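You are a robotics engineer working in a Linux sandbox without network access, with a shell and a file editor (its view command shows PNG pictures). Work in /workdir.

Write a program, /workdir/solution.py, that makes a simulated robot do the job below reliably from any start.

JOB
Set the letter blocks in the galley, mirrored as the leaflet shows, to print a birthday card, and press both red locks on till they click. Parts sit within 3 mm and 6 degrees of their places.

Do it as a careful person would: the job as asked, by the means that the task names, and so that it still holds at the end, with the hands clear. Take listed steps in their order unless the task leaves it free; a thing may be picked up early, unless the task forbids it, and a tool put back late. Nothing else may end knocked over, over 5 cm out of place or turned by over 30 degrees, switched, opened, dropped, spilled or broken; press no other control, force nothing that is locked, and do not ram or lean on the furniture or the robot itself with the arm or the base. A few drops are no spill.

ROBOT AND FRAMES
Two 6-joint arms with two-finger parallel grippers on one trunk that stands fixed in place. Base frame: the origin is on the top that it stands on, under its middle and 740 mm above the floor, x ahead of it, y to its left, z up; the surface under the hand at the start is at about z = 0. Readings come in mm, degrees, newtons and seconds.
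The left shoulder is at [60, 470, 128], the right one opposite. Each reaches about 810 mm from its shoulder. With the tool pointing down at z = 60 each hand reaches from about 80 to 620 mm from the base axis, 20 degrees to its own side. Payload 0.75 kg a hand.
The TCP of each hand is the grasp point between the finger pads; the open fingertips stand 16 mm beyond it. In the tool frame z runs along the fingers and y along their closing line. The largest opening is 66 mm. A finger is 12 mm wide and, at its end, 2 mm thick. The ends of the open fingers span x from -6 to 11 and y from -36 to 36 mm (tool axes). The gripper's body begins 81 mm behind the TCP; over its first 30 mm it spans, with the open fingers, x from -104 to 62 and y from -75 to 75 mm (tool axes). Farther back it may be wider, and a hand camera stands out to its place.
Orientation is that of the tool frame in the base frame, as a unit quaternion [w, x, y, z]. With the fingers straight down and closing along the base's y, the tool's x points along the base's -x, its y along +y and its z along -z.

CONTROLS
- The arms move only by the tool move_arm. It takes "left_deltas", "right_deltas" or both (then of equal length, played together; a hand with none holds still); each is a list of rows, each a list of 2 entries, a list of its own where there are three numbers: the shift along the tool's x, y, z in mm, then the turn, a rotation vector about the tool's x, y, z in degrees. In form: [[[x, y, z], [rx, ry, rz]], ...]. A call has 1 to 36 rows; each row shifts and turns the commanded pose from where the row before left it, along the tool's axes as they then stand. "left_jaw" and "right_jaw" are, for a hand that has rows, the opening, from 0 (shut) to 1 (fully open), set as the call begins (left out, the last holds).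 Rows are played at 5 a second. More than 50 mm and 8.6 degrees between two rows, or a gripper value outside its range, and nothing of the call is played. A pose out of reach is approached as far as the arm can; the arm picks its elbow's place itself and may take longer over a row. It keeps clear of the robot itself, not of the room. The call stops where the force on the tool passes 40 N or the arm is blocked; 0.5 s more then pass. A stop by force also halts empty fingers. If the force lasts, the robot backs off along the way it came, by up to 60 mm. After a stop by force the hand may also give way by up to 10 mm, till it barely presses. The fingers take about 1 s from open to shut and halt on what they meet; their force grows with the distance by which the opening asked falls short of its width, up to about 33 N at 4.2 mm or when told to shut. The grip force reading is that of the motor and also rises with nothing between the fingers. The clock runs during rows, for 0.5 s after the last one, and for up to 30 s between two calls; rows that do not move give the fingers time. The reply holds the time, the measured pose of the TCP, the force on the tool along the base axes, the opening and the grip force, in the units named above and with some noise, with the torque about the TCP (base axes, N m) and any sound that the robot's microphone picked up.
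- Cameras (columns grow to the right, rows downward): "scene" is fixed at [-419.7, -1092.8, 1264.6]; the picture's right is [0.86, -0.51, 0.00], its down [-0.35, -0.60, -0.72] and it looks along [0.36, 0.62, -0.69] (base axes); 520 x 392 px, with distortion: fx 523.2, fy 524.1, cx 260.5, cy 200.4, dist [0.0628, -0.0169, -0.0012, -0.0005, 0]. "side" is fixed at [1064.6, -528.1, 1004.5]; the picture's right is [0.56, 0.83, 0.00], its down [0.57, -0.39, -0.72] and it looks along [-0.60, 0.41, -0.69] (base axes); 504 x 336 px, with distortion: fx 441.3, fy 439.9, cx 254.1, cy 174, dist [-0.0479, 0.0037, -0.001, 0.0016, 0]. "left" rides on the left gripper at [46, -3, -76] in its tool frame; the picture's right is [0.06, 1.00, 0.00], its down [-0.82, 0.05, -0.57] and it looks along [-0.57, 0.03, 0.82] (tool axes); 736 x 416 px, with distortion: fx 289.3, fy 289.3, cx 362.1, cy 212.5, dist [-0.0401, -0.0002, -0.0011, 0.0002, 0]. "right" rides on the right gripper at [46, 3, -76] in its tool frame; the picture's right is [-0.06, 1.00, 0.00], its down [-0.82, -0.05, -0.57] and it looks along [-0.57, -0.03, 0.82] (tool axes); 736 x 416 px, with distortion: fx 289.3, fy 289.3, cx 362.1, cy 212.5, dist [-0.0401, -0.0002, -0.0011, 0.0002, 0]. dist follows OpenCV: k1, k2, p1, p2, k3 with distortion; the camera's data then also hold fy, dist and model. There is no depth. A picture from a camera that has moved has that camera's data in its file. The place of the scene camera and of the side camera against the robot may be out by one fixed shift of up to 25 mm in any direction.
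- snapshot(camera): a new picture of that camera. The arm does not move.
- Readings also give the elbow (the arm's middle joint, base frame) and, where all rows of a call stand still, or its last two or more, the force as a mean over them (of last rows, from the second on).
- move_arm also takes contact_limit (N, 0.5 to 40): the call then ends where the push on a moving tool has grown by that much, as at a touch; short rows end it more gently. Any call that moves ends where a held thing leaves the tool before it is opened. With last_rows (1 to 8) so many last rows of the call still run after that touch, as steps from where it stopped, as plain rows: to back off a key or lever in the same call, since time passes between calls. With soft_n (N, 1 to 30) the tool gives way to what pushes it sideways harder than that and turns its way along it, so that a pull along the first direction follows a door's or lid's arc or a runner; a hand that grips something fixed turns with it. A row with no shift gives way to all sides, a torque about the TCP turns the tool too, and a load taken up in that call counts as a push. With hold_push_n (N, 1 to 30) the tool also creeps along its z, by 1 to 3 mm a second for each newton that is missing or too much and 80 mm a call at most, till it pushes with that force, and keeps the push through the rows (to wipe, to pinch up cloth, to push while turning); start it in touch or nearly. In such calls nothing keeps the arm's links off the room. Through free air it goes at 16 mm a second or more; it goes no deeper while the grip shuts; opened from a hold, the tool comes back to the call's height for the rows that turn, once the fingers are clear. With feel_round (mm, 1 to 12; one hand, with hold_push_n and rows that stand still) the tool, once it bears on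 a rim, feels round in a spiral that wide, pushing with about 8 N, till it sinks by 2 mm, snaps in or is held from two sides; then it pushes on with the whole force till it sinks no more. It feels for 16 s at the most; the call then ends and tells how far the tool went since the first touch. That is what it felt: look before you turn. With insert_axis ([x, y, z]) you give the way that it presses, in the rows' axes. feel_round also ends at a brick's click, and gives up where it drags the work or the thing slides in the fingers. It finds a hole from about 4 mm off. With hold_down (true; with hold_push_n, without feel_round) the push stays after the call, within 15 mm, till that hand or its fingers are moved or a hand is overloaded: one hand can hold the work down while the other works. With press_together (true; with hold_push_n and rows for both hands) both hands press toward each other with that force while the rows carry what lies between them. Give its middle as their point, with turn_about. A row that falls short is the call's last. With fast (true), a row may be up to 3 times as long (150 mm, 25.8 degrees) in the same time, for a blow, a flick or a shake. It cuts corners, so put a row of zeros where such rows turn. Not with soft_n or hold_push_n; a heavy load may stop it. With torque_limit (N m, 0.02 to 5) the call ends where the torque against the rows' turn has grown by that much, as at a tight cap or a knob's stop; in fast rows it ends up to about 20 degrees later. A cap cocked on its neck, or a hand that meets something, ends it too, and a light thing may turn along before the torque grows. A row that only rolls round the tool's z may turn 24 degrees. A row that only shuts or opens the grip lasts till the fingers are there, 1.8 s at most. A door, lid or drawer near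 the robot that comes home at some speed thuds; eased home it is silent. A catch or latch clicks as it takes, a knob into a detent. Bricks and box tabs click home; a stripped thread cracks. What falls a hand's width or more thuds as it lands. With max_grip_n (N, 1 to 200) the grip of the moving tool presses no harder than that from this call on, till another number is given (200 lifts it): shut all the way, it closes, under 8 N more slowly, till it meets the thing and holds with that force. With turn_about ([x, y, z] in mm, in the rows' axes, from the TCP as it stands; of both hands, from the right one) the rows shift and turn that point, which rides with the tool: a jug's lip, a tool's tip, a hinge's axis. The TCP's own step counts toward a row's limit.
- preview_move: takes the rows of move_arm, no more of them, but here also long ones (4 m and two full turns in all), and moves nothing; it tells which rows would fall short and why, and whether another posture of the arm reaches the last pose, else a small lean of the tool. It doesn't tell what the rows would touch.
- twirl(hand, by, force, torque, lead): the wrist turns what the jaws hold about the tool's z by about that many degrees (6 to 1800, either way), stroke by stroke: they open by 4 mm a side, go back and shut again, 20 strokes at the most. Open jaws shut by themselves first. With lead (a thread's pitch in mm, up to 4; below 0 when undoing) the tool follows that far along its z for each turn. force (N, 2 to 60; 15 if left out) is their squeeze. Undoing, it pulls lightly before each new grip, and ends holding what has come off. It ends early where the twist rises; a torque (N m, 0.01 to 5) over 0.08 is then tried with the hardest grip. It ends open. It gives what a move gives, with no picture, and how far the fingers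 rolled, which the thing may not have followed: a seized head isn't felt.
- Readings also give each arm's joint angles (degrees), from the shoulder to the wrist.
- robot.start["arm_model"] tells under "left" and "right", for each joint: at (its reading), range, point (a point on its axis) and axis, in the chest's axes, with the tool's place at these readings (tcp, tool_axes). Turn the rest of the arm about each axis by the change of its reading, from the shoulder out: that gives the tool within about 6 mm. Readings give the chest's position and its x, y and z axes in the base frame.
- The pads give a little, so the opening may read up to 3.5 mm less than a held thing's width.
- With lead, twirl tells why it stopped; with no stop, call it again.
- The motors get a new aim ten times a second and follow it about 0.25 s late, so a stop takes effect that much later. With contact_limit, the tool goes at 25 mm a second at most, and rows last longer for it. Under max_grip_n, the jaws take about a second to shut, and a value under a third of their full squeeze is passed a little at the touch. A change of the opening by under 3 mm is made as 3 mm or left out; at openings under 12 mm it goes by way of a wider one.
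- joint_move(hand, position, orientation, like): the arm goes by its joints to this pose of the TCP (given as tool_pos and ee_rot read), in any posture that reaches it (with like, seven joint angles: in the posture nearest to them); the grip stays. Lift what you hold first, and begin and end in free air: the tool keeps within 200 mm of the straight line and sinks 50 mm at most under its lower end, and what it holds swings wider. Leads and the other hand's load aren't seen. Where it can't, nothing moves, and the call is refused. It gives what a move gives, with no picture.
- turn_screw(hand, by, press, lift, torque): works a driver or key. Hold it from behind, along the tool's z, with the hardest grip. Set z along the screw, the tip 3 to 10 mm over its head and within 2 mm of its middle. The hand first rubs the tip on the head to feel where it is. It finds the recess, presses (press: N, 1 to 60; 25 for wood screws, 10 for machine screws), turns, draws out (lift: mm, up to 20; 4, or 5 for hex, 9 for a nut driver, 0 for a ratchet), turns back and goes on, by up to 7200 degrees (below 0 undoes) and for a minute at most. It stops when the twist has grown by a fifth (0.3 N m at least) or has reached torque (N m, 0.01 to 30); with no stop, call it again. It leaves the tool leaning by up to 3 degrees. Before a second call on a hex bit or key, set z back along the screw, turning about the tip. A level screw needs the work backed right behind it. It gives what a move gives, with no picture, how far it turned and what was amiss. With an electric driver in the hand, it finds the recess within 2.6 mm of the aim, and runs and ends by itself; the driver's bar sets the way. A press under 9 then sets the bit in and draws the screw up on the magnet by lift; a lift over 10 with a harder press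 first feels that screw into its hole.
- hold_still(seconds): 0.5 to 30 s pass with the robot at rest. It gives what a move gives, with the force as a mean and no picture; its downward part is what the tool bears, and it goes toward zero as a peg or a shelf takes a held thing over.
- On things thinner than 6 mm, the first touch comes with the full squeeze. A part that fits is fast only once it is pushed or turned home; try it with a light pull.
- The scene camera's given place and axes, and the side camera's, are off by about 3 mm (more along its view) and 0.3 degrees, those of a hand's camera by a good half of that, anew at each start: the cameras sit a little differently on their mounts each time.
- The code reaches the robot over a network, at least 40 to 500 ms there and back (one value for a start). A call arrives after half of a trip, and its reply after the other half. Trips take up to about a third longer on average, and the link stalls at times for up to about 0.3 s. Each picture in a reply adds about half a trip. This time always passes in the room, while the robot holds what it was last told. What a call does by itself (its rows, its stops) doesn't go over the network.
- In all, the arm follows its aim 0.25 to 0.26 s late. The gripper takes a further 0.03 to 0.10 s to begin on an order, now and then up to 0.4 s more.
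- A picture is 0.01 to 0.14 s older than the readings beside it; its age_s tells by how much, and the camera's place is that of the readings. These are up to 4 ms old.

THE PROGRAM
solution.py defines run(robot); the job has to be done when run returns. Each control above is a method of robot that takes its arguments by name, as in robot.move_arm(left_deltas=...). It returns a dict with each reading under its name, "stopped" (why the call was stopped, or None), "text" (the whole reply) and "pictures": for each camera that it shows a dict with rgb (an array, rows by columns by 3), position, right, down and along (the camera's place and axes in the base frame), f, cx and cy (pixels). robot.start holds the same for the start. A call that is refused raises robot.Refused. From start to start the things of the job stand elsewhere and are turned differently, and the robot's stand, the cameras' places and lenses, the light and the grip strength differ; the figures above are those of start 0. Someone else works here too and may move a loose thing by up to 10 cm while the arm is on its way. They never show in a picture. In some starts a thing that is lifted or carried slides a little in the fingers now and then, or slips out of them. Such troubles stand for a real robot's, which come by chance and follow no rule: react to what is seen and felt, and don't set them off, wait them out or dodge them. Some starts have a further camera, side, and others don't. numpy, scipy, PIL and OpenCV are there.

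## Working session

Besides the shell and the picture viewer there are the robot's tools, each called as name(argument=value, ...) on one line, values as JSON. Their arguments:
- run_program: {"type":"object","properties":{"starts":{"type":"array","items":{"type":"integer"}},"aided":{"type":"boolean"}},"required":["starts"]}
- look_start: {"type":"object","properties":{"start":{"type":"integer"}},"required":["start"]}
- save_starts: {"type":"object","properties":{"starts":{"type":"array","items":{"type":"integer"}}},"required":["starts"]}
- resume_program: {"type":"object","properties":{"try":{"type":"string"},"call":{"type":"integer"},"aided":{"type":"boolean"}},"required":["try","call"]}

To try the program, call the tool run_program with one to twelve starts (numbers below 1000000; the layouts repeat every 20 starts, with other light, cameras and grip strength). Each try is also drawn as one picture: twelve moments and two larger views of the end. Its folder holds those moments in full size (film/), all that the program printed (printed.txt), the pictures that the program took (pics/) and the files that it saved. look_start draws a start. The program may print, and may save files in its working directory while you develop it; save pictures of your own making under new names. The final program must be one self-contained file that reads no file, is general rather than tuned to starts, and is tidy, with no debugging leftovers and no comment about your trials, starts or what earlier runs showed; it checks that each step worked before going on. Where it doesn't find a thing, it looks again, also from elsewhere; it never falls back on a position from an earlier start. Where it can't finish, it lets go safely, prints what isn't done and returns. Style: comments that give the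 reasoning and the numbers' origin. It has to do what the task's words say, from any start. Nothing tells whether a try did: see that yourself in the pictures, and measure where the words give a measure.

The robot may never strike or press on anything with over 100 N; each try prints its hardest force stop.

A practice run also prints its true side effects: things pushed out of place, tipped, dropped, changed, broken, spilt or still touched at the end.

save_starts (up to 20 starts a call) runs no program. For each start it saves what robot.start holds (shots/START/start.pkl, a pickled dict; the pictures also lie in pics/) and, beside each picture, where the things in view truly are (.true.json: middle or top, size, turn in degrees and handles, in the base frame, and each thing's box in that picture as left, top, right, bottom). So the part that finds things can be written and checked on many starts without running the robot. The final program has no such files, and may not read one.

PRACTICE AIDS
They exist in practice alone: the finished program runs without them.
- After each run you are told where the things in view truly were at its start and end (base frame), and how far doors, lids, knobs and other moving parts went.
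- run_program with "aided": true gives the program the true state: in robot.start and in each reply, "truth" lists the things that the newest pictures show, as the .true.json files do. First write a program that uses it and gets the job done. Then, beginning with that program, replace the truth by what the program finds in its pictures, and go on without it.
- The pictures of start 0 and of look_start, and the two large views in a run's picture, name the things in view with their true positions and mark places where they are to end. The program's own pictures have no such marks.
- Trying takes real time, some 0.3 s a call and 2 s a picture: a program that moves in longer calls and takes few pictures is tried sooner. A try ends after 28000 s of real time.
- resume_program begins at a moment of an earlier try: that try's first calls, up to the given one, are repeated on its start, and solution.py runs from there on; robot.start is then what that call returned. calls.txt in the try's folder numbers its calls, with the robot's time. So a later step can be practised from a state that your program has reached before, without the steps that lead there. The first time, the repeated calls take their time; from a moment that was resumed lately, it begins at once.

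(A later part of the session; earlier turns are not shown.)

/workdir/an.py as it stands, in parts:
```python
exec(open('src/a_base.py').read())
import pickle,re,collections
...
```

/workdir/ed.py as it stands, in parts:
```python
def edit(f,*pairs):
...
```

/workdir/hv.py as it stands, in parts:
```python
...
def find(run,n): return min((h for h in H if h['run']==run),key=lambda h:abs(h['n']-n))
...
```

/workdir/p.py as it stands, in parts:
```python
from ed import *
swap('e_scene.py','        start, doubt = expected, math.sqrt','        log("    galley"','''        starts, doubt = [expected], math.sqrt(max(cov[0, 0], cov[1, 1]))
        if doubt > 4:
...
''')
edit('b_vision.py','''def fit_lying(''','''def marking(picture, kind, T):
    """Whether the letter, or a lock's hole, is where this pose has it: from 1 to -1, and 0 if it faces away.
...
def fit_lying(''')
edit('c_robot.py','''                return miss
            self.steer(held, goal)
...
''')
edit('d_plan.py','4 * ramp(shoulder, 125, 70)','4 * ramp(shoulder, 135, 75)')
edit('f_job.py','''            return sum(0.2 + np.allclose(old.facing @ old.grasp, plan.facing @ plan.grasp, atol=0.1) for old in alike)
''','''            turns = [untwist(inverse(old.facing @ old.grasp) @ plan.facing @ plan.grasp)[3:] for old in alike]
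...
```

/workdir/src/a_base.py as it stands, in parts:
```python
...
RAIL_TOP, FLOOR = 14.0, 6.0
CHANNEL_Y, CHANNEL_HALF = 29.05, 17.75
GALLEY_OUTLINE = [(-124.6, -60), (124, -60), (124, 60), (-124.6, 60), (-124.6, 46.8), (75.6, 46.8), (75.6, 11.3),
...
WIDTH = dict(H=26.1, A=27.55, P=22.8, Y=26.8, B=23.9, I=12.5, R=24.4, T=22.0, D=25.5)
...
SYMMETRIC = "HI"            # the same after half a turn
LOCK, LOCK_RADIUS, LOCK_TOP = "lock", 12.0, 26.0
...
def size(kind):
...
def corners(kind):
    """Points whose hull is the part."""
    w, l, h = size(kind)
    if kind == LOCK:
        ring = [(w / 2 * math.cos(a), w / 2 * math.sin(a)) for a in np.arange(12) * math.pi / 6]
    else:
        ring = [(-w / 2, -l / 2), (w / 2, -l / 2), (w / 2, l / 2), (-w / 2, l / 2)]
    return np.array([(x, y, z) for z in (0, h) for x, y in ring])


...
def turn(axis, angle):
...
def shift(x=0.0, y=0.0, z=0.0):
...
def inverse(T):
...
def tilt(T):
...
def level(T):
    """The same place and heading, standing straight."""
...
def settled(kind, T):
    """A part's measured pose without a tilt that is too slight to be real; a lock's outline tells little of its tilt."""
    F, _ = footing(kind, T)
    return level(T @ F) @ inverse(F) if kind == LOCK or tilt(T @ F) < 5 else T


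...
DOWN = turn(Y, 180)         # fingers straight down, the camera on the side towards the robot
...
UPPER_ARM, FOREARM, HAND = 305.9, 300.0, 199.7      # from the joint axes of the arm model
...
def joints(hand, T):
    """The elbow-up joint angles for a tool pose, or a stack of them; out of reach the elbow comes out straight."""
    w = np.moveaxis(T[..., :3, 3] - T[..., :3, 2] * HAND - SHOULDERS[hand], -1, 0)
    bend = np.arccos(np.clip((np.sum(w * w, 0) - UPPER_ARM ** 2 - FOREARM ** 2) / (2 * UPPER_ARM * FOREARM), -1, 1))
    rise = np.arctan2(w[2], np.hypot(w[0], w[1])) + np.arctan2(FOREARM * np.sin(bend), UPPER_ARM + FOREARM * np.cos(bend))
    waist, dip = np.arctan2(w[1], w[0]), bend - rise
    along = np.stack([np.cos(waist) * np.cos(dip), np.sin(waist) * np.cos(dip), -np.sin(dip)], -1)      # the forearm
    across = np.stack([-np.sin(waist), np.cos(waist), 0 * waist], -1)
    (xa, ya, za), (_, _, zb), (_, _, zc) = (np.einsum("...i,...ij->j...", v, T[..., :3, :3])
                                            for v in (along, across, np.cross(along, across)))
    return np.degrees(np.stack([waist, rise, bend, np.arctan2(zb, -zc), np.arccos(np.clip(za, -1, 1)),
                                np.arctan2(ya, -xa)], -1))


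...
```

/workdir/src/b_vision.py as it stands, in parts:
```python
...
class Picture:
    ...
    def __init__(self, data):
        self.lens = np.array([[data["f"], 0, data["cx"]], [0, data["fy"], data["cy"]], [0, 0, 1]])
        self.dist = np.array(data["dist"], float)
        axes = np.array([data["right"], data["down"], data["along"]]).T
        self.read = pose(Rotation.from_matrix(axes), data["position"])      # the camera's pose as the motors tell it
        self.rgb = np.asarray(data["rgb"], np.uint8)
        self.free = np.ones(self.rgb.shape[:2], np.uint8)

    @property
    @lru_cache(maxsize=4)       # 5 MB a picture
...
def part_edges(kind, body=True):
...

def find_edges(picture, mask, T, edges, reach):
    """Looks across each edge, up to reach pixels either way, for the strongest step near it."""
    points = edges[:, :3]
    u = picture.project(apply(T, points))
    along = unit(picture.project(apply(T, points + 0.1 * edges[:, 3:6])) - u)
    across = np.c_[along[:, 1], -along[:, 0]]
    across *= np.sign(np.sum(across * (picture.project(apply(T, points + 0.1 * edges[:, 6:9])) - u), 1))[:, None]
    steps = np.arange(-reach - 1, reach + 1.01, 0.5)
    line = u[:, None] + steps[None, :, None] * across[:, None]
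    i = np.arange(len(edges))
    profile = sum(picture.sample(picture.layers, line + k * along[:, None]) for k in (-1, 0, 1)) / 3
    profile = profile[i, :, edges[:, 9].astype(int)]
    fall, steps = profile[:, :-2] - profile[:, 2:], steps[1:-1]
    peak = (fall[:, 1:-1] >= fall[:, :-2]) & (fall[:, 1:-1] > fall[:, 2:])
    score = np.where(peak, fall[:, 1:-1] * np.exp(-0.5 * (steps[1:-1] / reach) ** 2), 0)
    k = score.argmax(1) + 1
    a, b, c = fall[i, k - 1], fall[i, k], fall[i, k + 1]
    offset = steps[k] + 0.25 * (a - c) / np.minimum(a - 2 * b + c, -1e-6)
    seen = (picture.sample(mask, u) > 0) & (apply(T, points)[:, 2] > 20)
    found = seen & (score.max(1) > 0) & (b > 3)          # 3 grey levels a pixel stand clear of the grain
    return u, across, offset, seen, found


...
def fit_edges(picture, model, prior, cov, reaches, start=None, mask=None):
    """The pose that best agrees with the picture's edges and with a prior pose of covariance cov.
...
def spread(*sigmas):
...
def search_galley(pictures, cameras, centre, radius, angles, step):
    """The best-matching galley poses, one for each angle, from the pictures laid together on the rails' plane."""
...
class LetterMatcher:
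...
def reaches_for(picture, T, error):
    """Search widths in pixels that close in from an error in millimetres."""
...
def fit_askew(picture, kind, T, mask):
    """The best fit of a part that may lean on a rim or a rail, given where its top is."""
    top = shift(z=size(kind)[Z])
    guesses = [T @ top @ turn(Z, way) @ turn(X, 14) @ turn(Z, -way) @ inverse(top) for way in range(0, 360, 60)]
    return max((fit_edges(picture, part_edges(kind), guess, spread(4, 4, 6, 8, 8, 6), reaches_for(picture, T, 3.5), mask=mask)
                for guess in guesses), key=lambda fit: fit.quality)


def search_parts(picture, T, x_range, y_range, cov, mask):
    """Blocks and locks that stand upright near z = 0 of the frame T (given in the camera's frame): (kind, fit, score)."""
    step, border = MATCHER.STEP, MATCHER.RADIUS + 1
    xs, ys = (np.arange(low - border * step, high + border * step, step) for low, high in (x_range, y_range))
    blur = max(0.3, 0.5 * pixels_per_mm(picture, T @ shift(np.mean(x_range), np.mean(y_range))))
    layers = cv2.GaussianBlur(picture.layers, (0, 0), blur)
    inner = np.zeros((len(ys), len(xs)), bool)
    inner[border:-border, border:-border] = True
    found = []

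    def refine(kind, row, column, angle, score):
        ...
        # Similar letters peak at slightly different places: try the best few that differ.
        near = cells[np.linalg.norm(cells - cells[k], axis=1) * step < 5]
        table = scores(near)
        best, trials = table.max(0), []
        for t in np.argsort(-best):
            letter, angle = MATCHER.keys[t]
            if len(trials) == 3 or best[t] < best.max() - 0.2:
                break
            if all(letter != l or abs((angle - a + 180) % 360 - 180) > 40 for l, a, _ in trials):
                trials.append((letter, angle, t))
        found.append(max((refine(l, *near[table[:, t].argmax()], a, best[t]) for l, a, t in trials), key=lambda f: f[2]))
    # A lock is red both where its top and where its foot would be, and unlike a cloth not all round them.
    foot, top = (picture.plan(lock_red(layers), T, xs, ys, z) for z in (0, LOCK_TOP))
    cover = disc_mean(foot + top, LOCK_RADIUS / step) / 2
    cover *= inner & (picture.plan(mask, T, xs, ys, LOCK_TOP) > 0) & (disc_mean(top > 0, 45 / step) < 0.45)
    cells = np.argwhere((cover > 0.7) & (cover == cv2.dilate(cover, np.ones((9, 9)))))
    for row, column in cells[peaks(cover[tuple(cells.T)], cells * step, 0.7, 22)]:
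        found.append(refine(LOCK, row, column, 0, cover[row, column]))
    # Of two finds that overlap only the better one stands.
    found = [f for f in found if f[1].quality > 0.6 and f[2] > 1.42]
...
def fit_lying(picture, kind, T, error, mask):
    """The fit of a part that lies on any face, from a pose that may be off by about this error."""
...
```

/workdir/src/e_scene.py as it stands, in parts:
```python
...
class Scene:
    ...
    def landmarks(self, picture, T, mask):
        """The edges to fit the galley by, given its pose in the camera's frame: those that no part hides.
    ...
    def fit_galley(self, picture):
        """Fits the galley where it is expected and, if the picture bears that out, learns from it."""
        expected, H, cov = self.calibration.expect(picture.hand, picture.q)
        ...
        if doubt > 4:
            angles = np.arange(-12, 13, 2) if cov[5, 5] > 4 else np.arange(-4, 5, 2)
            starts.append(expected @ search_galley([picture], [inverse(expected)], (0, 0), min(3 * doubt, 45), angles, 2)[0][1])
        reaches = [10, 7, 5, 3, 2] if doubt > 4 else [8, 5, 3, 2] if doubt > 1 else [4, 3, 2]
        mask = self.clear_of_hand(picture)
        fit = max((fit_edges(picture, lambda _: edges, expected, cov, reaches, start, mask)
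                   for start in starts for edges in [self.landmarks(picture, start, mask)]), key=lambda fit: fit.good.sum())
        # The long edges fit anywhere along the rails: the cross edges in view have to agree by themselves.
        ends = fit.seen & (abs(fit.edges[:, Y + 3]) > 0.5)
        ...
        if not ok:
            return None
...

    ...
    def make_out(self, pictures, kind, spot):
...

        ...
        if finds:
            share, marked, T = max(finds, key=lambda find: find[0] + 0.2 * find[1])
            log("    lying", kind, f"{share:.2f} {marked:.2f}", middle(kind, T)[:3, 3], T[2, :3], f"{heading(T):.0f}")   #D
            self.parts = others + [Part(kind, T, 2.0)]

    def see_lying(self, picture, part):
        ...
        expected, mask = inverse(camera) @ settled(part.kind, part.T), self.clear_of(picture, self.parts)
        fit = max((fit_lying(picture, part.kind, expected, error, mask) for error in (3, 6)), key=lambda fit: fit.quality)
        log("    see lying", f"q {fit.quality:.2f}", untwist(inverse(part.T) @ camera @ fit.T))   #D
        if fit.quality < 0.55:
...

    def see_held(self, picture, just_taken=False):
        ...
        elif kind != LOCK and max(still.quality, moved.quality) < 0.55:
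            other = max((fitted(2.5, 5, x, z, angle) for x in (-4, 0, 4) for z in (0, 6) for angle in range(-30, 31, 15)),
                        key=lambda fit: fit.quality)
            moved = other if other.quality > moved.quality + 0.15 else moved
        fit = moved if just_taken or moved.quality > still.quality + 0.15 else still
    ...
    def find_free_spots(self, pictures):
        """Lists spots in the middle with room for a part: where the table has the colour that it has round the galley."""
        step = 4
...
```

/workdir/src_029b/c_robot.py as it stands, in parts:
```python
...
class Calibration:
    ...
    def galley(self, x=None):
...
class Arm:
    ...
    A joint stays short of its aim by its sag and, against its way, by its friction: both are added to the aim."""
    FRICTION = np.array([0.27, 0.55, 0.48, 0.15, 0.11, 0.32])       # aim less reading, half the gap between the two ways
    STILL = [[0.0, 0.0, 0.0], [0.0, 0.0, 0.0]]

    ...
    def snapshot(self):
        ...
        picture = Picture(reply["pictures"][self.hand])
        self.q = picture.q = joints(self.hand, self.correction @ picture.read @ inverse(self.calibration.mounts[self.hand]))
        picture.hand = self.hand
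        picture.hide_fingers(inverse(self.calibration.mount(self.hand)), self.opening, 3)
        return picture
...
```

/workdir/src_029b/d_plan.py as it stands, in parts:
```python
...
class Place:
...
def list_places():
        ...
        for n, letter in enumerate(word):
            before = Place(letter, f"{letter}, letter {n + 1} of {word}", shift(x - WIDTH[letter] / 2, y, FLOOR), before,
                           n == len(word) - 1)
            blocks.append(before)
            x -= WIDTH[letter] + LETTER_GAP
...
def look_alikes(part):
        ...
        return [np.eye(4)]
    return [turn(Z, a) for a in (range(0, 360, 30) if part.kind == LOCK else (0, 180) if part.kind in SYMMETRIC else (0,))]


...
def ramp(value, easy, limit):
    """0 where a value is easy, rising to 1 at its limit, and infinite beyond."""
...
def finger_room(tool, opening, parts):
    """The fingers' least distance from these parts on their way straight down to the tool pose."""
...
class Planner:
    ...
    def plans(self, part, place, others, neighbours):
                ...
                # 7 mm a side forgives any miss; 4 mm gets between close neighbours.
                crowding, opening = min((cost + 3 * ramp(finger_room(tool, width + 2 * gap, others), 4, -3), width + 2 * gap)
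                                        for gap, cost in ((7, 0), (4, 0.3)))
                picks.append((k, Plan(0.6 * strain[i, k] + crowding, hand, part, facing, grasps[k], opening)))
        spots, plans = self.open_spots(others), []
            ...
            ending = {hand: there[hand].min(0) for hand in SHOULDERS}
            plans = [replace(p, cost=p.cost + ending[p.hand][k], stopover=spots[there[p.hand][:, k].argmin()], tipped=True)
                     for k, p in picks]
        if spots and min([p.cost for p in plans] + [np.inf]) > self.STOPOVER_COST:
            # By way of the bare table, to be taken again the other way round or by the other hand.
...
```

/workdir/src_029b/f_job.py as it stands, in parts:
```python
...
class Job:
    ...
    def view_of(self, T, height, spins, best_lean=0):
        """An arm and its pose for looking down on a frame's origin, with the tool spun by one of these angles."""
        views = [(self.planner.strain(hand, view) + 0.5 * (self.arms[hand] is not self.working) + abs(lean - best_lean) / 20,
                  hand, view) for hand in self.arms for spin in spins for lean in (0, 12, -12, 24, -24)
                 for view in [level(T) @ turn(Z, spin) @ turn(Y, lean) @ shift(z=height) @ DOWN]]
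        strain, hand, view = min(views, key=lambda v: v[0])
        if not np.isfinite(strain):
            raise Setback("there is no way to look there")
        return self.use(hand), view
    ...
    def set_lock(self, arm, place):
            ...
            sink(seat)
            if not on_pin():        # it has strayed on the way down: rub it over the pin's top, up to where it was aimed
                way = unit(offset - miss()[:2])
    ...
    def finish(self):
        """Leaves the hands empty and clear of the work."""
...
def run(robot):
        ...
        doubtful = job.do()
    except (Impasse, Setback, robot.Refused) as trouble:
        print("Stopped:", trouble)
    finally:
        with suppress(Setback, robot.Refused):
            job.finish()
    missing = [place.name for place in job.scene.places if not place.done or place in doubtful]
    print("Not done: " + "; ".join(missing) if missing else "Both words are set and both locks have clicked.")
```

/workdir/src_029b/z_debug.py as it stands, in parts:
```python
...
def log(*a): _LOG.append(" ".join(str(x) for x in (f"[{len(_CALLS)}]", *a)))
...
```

```bash
cd /workdir && python3 - <<'EOF'
from ed import *
edit('a_base.py','CHANNEL_Y, CHANNEL_HALF = 29.05, 17.75','CHANNEL_Y = 29.05',
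'''"""A part's measured pose without a tilt that is too slight to be real; a lock's outline tells little of its tilt."""''',
'''"""A part's measured pose without a tilt too slight to be real; a lock's outline tells little of its tilt."""''',
'''    rise = np.arctan2(w[2], np.hypot(w[0], w[1])) + np.arctan2(FOREARM * np.sin(bend), UPPER_ARM + FOREARM * np.cos(bend))
''','''    rise = np.arctan2(w[2], np.hypot(w[0], w[1])) + np.arctan2(np.sin(bend), UPPER_ARM / FOREARM + np.cos(bend))
''')
edit('b_vision.py','''def find_edges(picture, mask, T, edges, reach):''','''def best_of(fits):
    return max(fits, key=lambda fit: fit.quality)


def find_edges(picture, mask, T, edges, reach):''',
'''    return max((fit_edges(picture, part_edges(kind), guess, spread(4, 4, 6, 8, 8, 6), reaches_for(picture, T, 3.5), mask=mask)
                for guess in guesses), key=lambda fit: fit.quality)
''','''    cov, reaches = spread(4, 4, 6, 8, 8, 6), reaches_for(picture, T, 3.5)
    return best_of(fit_edges(picture, part_edges(kind), guess, cov, reaches, mask=mask) for guess in guesses)
''','''"""Blocks and locks that stand upright near z = 0 of the frame T (given in the camera's frame): (kind, fit, score)."""''',
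'''"""(kind, fit, score) of the parts that stand upright near z = 0 of the frame T (given in the camera's frame)."""''',
'''            if all(letter != l or abs((angle - a + 180) % 360 - 180) > 40 for l, a, _ in trials):
                trials.append((letter, angle, t))
        found.append(max((refine(l, *near[table[:, t].argmax()], a, best[t]) for l, a, t in trials), key=lambda f: f[2]))
''','''            if all(letter != other or abs((angle - turned + 180) % 360 - 180) > 40 for other, turned, _ in trials):
                trials.append((letter, angle, t))
        refined = [refine(letter, *near[table[:, t].argmax()], angle, best[t]) for letter, angle, t in trials]
        found.append(max(refined, key=lambda f: f[2]))
''')
edit('a_base.py','''    w, l, h = size(kind)
''','''    w, d, h = size(kind)
''','[(-w / 2, -l / 2), (w / 2, -l / 2), (w / 2, l / 2), (-w / 2, l / 2)]','[(-w / 2, -d / 2), (w / 2, -d / 2), (w / 2, d / 2), (-w / 2, d / 2)]')
edit('c_robot.py','''    FRICTION = np.array([0.27, 0.55, 0.48, 0.15, 0.11, 0.32])       # aim less reading, half the gap between the two ways
''','''    FRICTION = np.array([0.27, 0.55, 0.48, 0.15, 0.11, 0.32])       # half of what the readings differ by the two ways
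''','''        self.q = picture.q = joints(self.hand, self.correction @ picture.read @ inverse(self.calibration.mounts[self.hand]))
        picture.hand = self.hand
''','''        self.q = joints(self.hand, self.correction @ picture.read @ inverse(self.calibration.mounts[self.hand]))
        picture.hand, picture.q = self.hand, self.q
''')
edit('b_vision.py','''        self.free = np.ones(self.rgb.shape[:2], np.uint8)
''','''        self.free = np.ones(self.rgb.shape[:2], np.uint8)
        self.hand = self.q = None       # the arm that took it, and its motor angles
''')
edit('d_plan.py','''            before = Place(letter, f"{letter}, letter {n + 1} of {word}", shift(x - WIDTH[letter] / 2, y, FLOOR), before,
                           n == len(word) - 1)
''','''            name = f"{letter}, letter {n + 1} of {word}"
            before = Place(letter, name, shift(x - WIDTH[letter] / 2, y, FLOOR), before, last=n == len(word) - 1)
''','''    return [turn(Z, a) for a in (range(0, 360, 30) if part.kind == LOCK else (0, 180) if part.kind in SYMMETRIC else (0,))]
''','''    period = 30 if part.kind == LOCK else 180 if part.kind in SYMMETRIC else 360
    return [turn(Z, angle) for angle in range(0, 360, period)]
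''','''                crowding, opening = min((cost + 3 * ramp(finger_room(tool, width + 2 * gap, others), 4, -3), width + 2 * gap)
                                        for gap, cost in ((7, 0), (4, 0.3)))
''','''                crowding, opening = min((cost + 3 * ramp(finger_room(tool, opening, others), 4, -3), opening)
                                        for opening, cost in ((width + 2 * 7, 0), (width + 2 * 4, 0.3)))
''','''            plans = [replace(p, cost=p.cost + ending[p.hand][k], stopover=spots[there[p.hand][:, k].argmin()], tipped=True)
                     for k, p in picks]
''','''            plans = [replace(p, cost=p.cost + ending[p.hand][k], stopover=spots[there[p.hand][:, k].argmin()],
                             tipped=True) for k, p in picks]
''')
edit('e_scene.py','''            starts.append(expected @ search_galley([picture], [inverse(expected)], (0, 0), min(3 * doubt, 45), angles, 2)[0][1])
''','''            _, off = search_galley([picture], [inverse(expected)], (0, 0), min(3 * doubt, 45), angles, 2)[0]
            starts.append(expected @ off)
''','''        fit = max((fit_edges(picture, lambda _: edges, expected, cov, reaches, start, mask)
                   for start in starts for edges in [self.landmarks(picture, start, mask)]), key=lambda fit: fit.good.sum())
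''','''
        def fitted(start):
            edges = self.landmarks(picture, start, mask)
            return fit_edges(picture, lambda _: edges, expected, cov, reaches, start, mask)
        fit = max(map(fitted, starts), key=lambda fit: fit.good.sum())
''','''        fit = max((fit_lying(picture, part.kind, expected, error, mask) for error in (3, 6)), key=lambda fit: fit.quality)
''','''        fit = best_of(fit_lying(picture, part.kind, expected, error, mask) for error in (3, 6))
''','''            other = max((fitted(2.5, 5, x, z, angle) for x in (-4, 0, 4) for z in (0, 6) for angle in range(-30, 31, 15)),
                        key=lambda fit: fit.quality)
''','''            other = best_of(fitted(2.5, 5, *guess) for guess in itertools.product((-4, 0, 4), (0, 6), range(-30, 31, 15)))
''','''"""Lists spots in the middle with room for a part: where the table has the colour that it has round the galley."""''',
'''"""Lists spots in the middle with room for a part: where the table has the same colour as round the galley."""''',
'''            share, marked, T = max(finds, key=lambda find: find[0] + 0.2 * find[1])
            log("    lying", kind, f"{share:.2f} {marked:.2f}", middle''','''            _, _, T = max(finds, key=lambda find: find[0] + 0.2 * find[1])
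            log("    lying", kind, f"{max(f[0] for f in finds):.2f}", middle''')
edit('f_job.py','''        views = [(self.planner.strain(hand, view) + 0.5 * (self.arms[hand] is not self.working) + abs(lean - best_lean) / 20,
                  hand, view) for hand in self.arms for spin in spins for lean in (0, 12, -12, 24, -24)
                 for view in [level(T) @ turn(Z, spin) @ turn(Y, lean) @ shift(z=height) @ DOWN]]
        strain, hand, view = min(views, key=lambda v: v[0])
        if not np.isfinite(strain):
''','''        views = []
        for hand, spin, lean in itertools.product(self.arms, spins, (0, 12, -12, 24, -24)):
            view = level(T) @ turn(Z, spin) @ turn(Y, lean) @ shift(z=height) @ DOWN
            changing_arms = self.arms[hand] is not self.working
            views.append((self.planner.strain(hand, view) + 0.5 * changing_arms + abs(lean - best_lean) / 20, hand, view))
        cost, hand, view = min(views, key=lambda v: v[0])
        if not np.isfinite(cost):
''','''# it has strayed on the way down: rub it over the pin's top, up to where it was aimed''','''# it has strayed on the way down: rub it over the pin's top, to where it was aimed''')
EOF
grep -n -v '#D$' src/[a-f]_*.py | awk -F: '{l=$0; sub(/^[^:]*:[^:]*:/,"",l); if (length(l)>120) print $1":"$2": "l}'; grep -n "key=lambda fit: fit.quality" src/*.py
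```

```text
src/e_scene.py:216:             other = best_of(fitted(2.5, 5, *guess) for guess in itertools.product((-4, 0, 4), (0, 6), range(-30, 31, 15)))
src/f_job.py:75:             views.append((self.planner.strain(hand, view) + 0.5 * changing_arms + abs(lean - best_lean) / 20, hand, view))
src/b_vision.py:157:    return max(fits, key=lambda fit: fit.quality)
```

```bash
cd /workdir && python3 - <<'EOF'
from ed import *
edit('e_scene.py','''            other = best_of(fitted(2.5, 5, *guess) for guess in itertools.product((-4, 0, 4), (0, 6), range(-30, 31, 15)))
''','''            guesses = itertools.product((-4, 0, 4), (0, 6), range(-30, 31, 15))
            other = best_of(fitted(2.5, 5, *guess) for guess in guesses)
''')
edit('f_job.py','''            changing_arms = self.arms[hand] is not self.working
            views.append((self.planner.strain(hand, view) + 0.5 * changing_arms + abs(lean - best_lean) / 20, hand, view))
''','''            detour = 0.5 * (self.arms[hand] is not self.working) + abs(lean - best_lean) / 20
            views.append((self.planner.strain(hand, view) + detour, hand, view))
''','''    except (Impasse, Setback, robot.Refused) as trouble:
        print("Stopped:", trouble)
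    finally:
        with suppress(Setback, robot.Refused):
            job.finish()
''','''    except Exception as trouble:        # whatever it is, the hands have to be freed and the state reported
        print("Stopped:", repr(trouble))
        log(__import__("traceback").format_exc())   #D
    with suppress(Setback, robot.Refused):
        job.finish()
''')
EOF
cat src/z_debug.py; python3 build.py final; tail -15 solution.py
```

```text
import pickle as _pickle, traceback as _tb
np.set_printoptions(linewidth=200, suppress=True, precision=2)
_CALLS, _LOG, _TRUTH = [], [], {}
def log(*a): _LOG.append(" ".join(str(x) for x in (f"[{len(_CALLS)}]", *a)))
class _Spy:
    def __init__(s, robot): s._r = robot; s.start = robot.start; s.Refused = robot.Refused
    def __getattr__(s, name):
        def call(**kw):
            try: r = getattr(s._r, name)(**kw)
            except s.Refused as e:
                _CALLS.append((name, kw, str(e))); log('REFUSED', name, e); raise
            c = dict(r); c['pictures'] = {k: {a: b for a, b in v.items() if a != 'rgb'} for k, v in (r.get('pictures') or {}).items()}
            _CALLS.append((name, kw, c))
            extra = [l for l in r['text'].split('\n') if not l.startswith(('left', 'right', 'chest', 'time', 'every', 'taken', 'stops so far'))]
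            if extra: log('TEXT', *extra)
            return r
        return call
_run = run
def run(robot):
    spy = _Spy(robot)
    try:
        _run(spy)
        if 'truth' in robot.start: spy.snapshot(camera='scene')
    except Exception: print(_tb.format_exc()[-700:])
    finally:
        print(sum('SETBACK' in l for l in _LOG), 'setbacks')
        open('log.txt', 'w').write('\n'.join(_LOG))
        _pickle.dump(({**robot.start, 'pictures': {k: v for k, v in robot.start['pictures'].items() if k in ('left', 'right')}}, _CALLS), open('log.pkl', 'wb'))
2036 lines
        """Leaves the hands empty and clear of the work."""
        self.free_hand()
        self.use(None)


def run(robot):
    job, doubtful = Job(robot), []
    try:
        doubtful = job.do()
    except Exception as trouble:        # whatever it is, the hands have to be freed and the state reported
        print("Stopped:", repr(trouble))
    with suppress(Setback, robot.Refused):
        job.finish()
    missing = [place.name for place in job.scene.places if not place.done or place in doubtful]
    print("Not done: " + "; ".join(missing) if missing else "Both words are set and both locks have clicked.")
```

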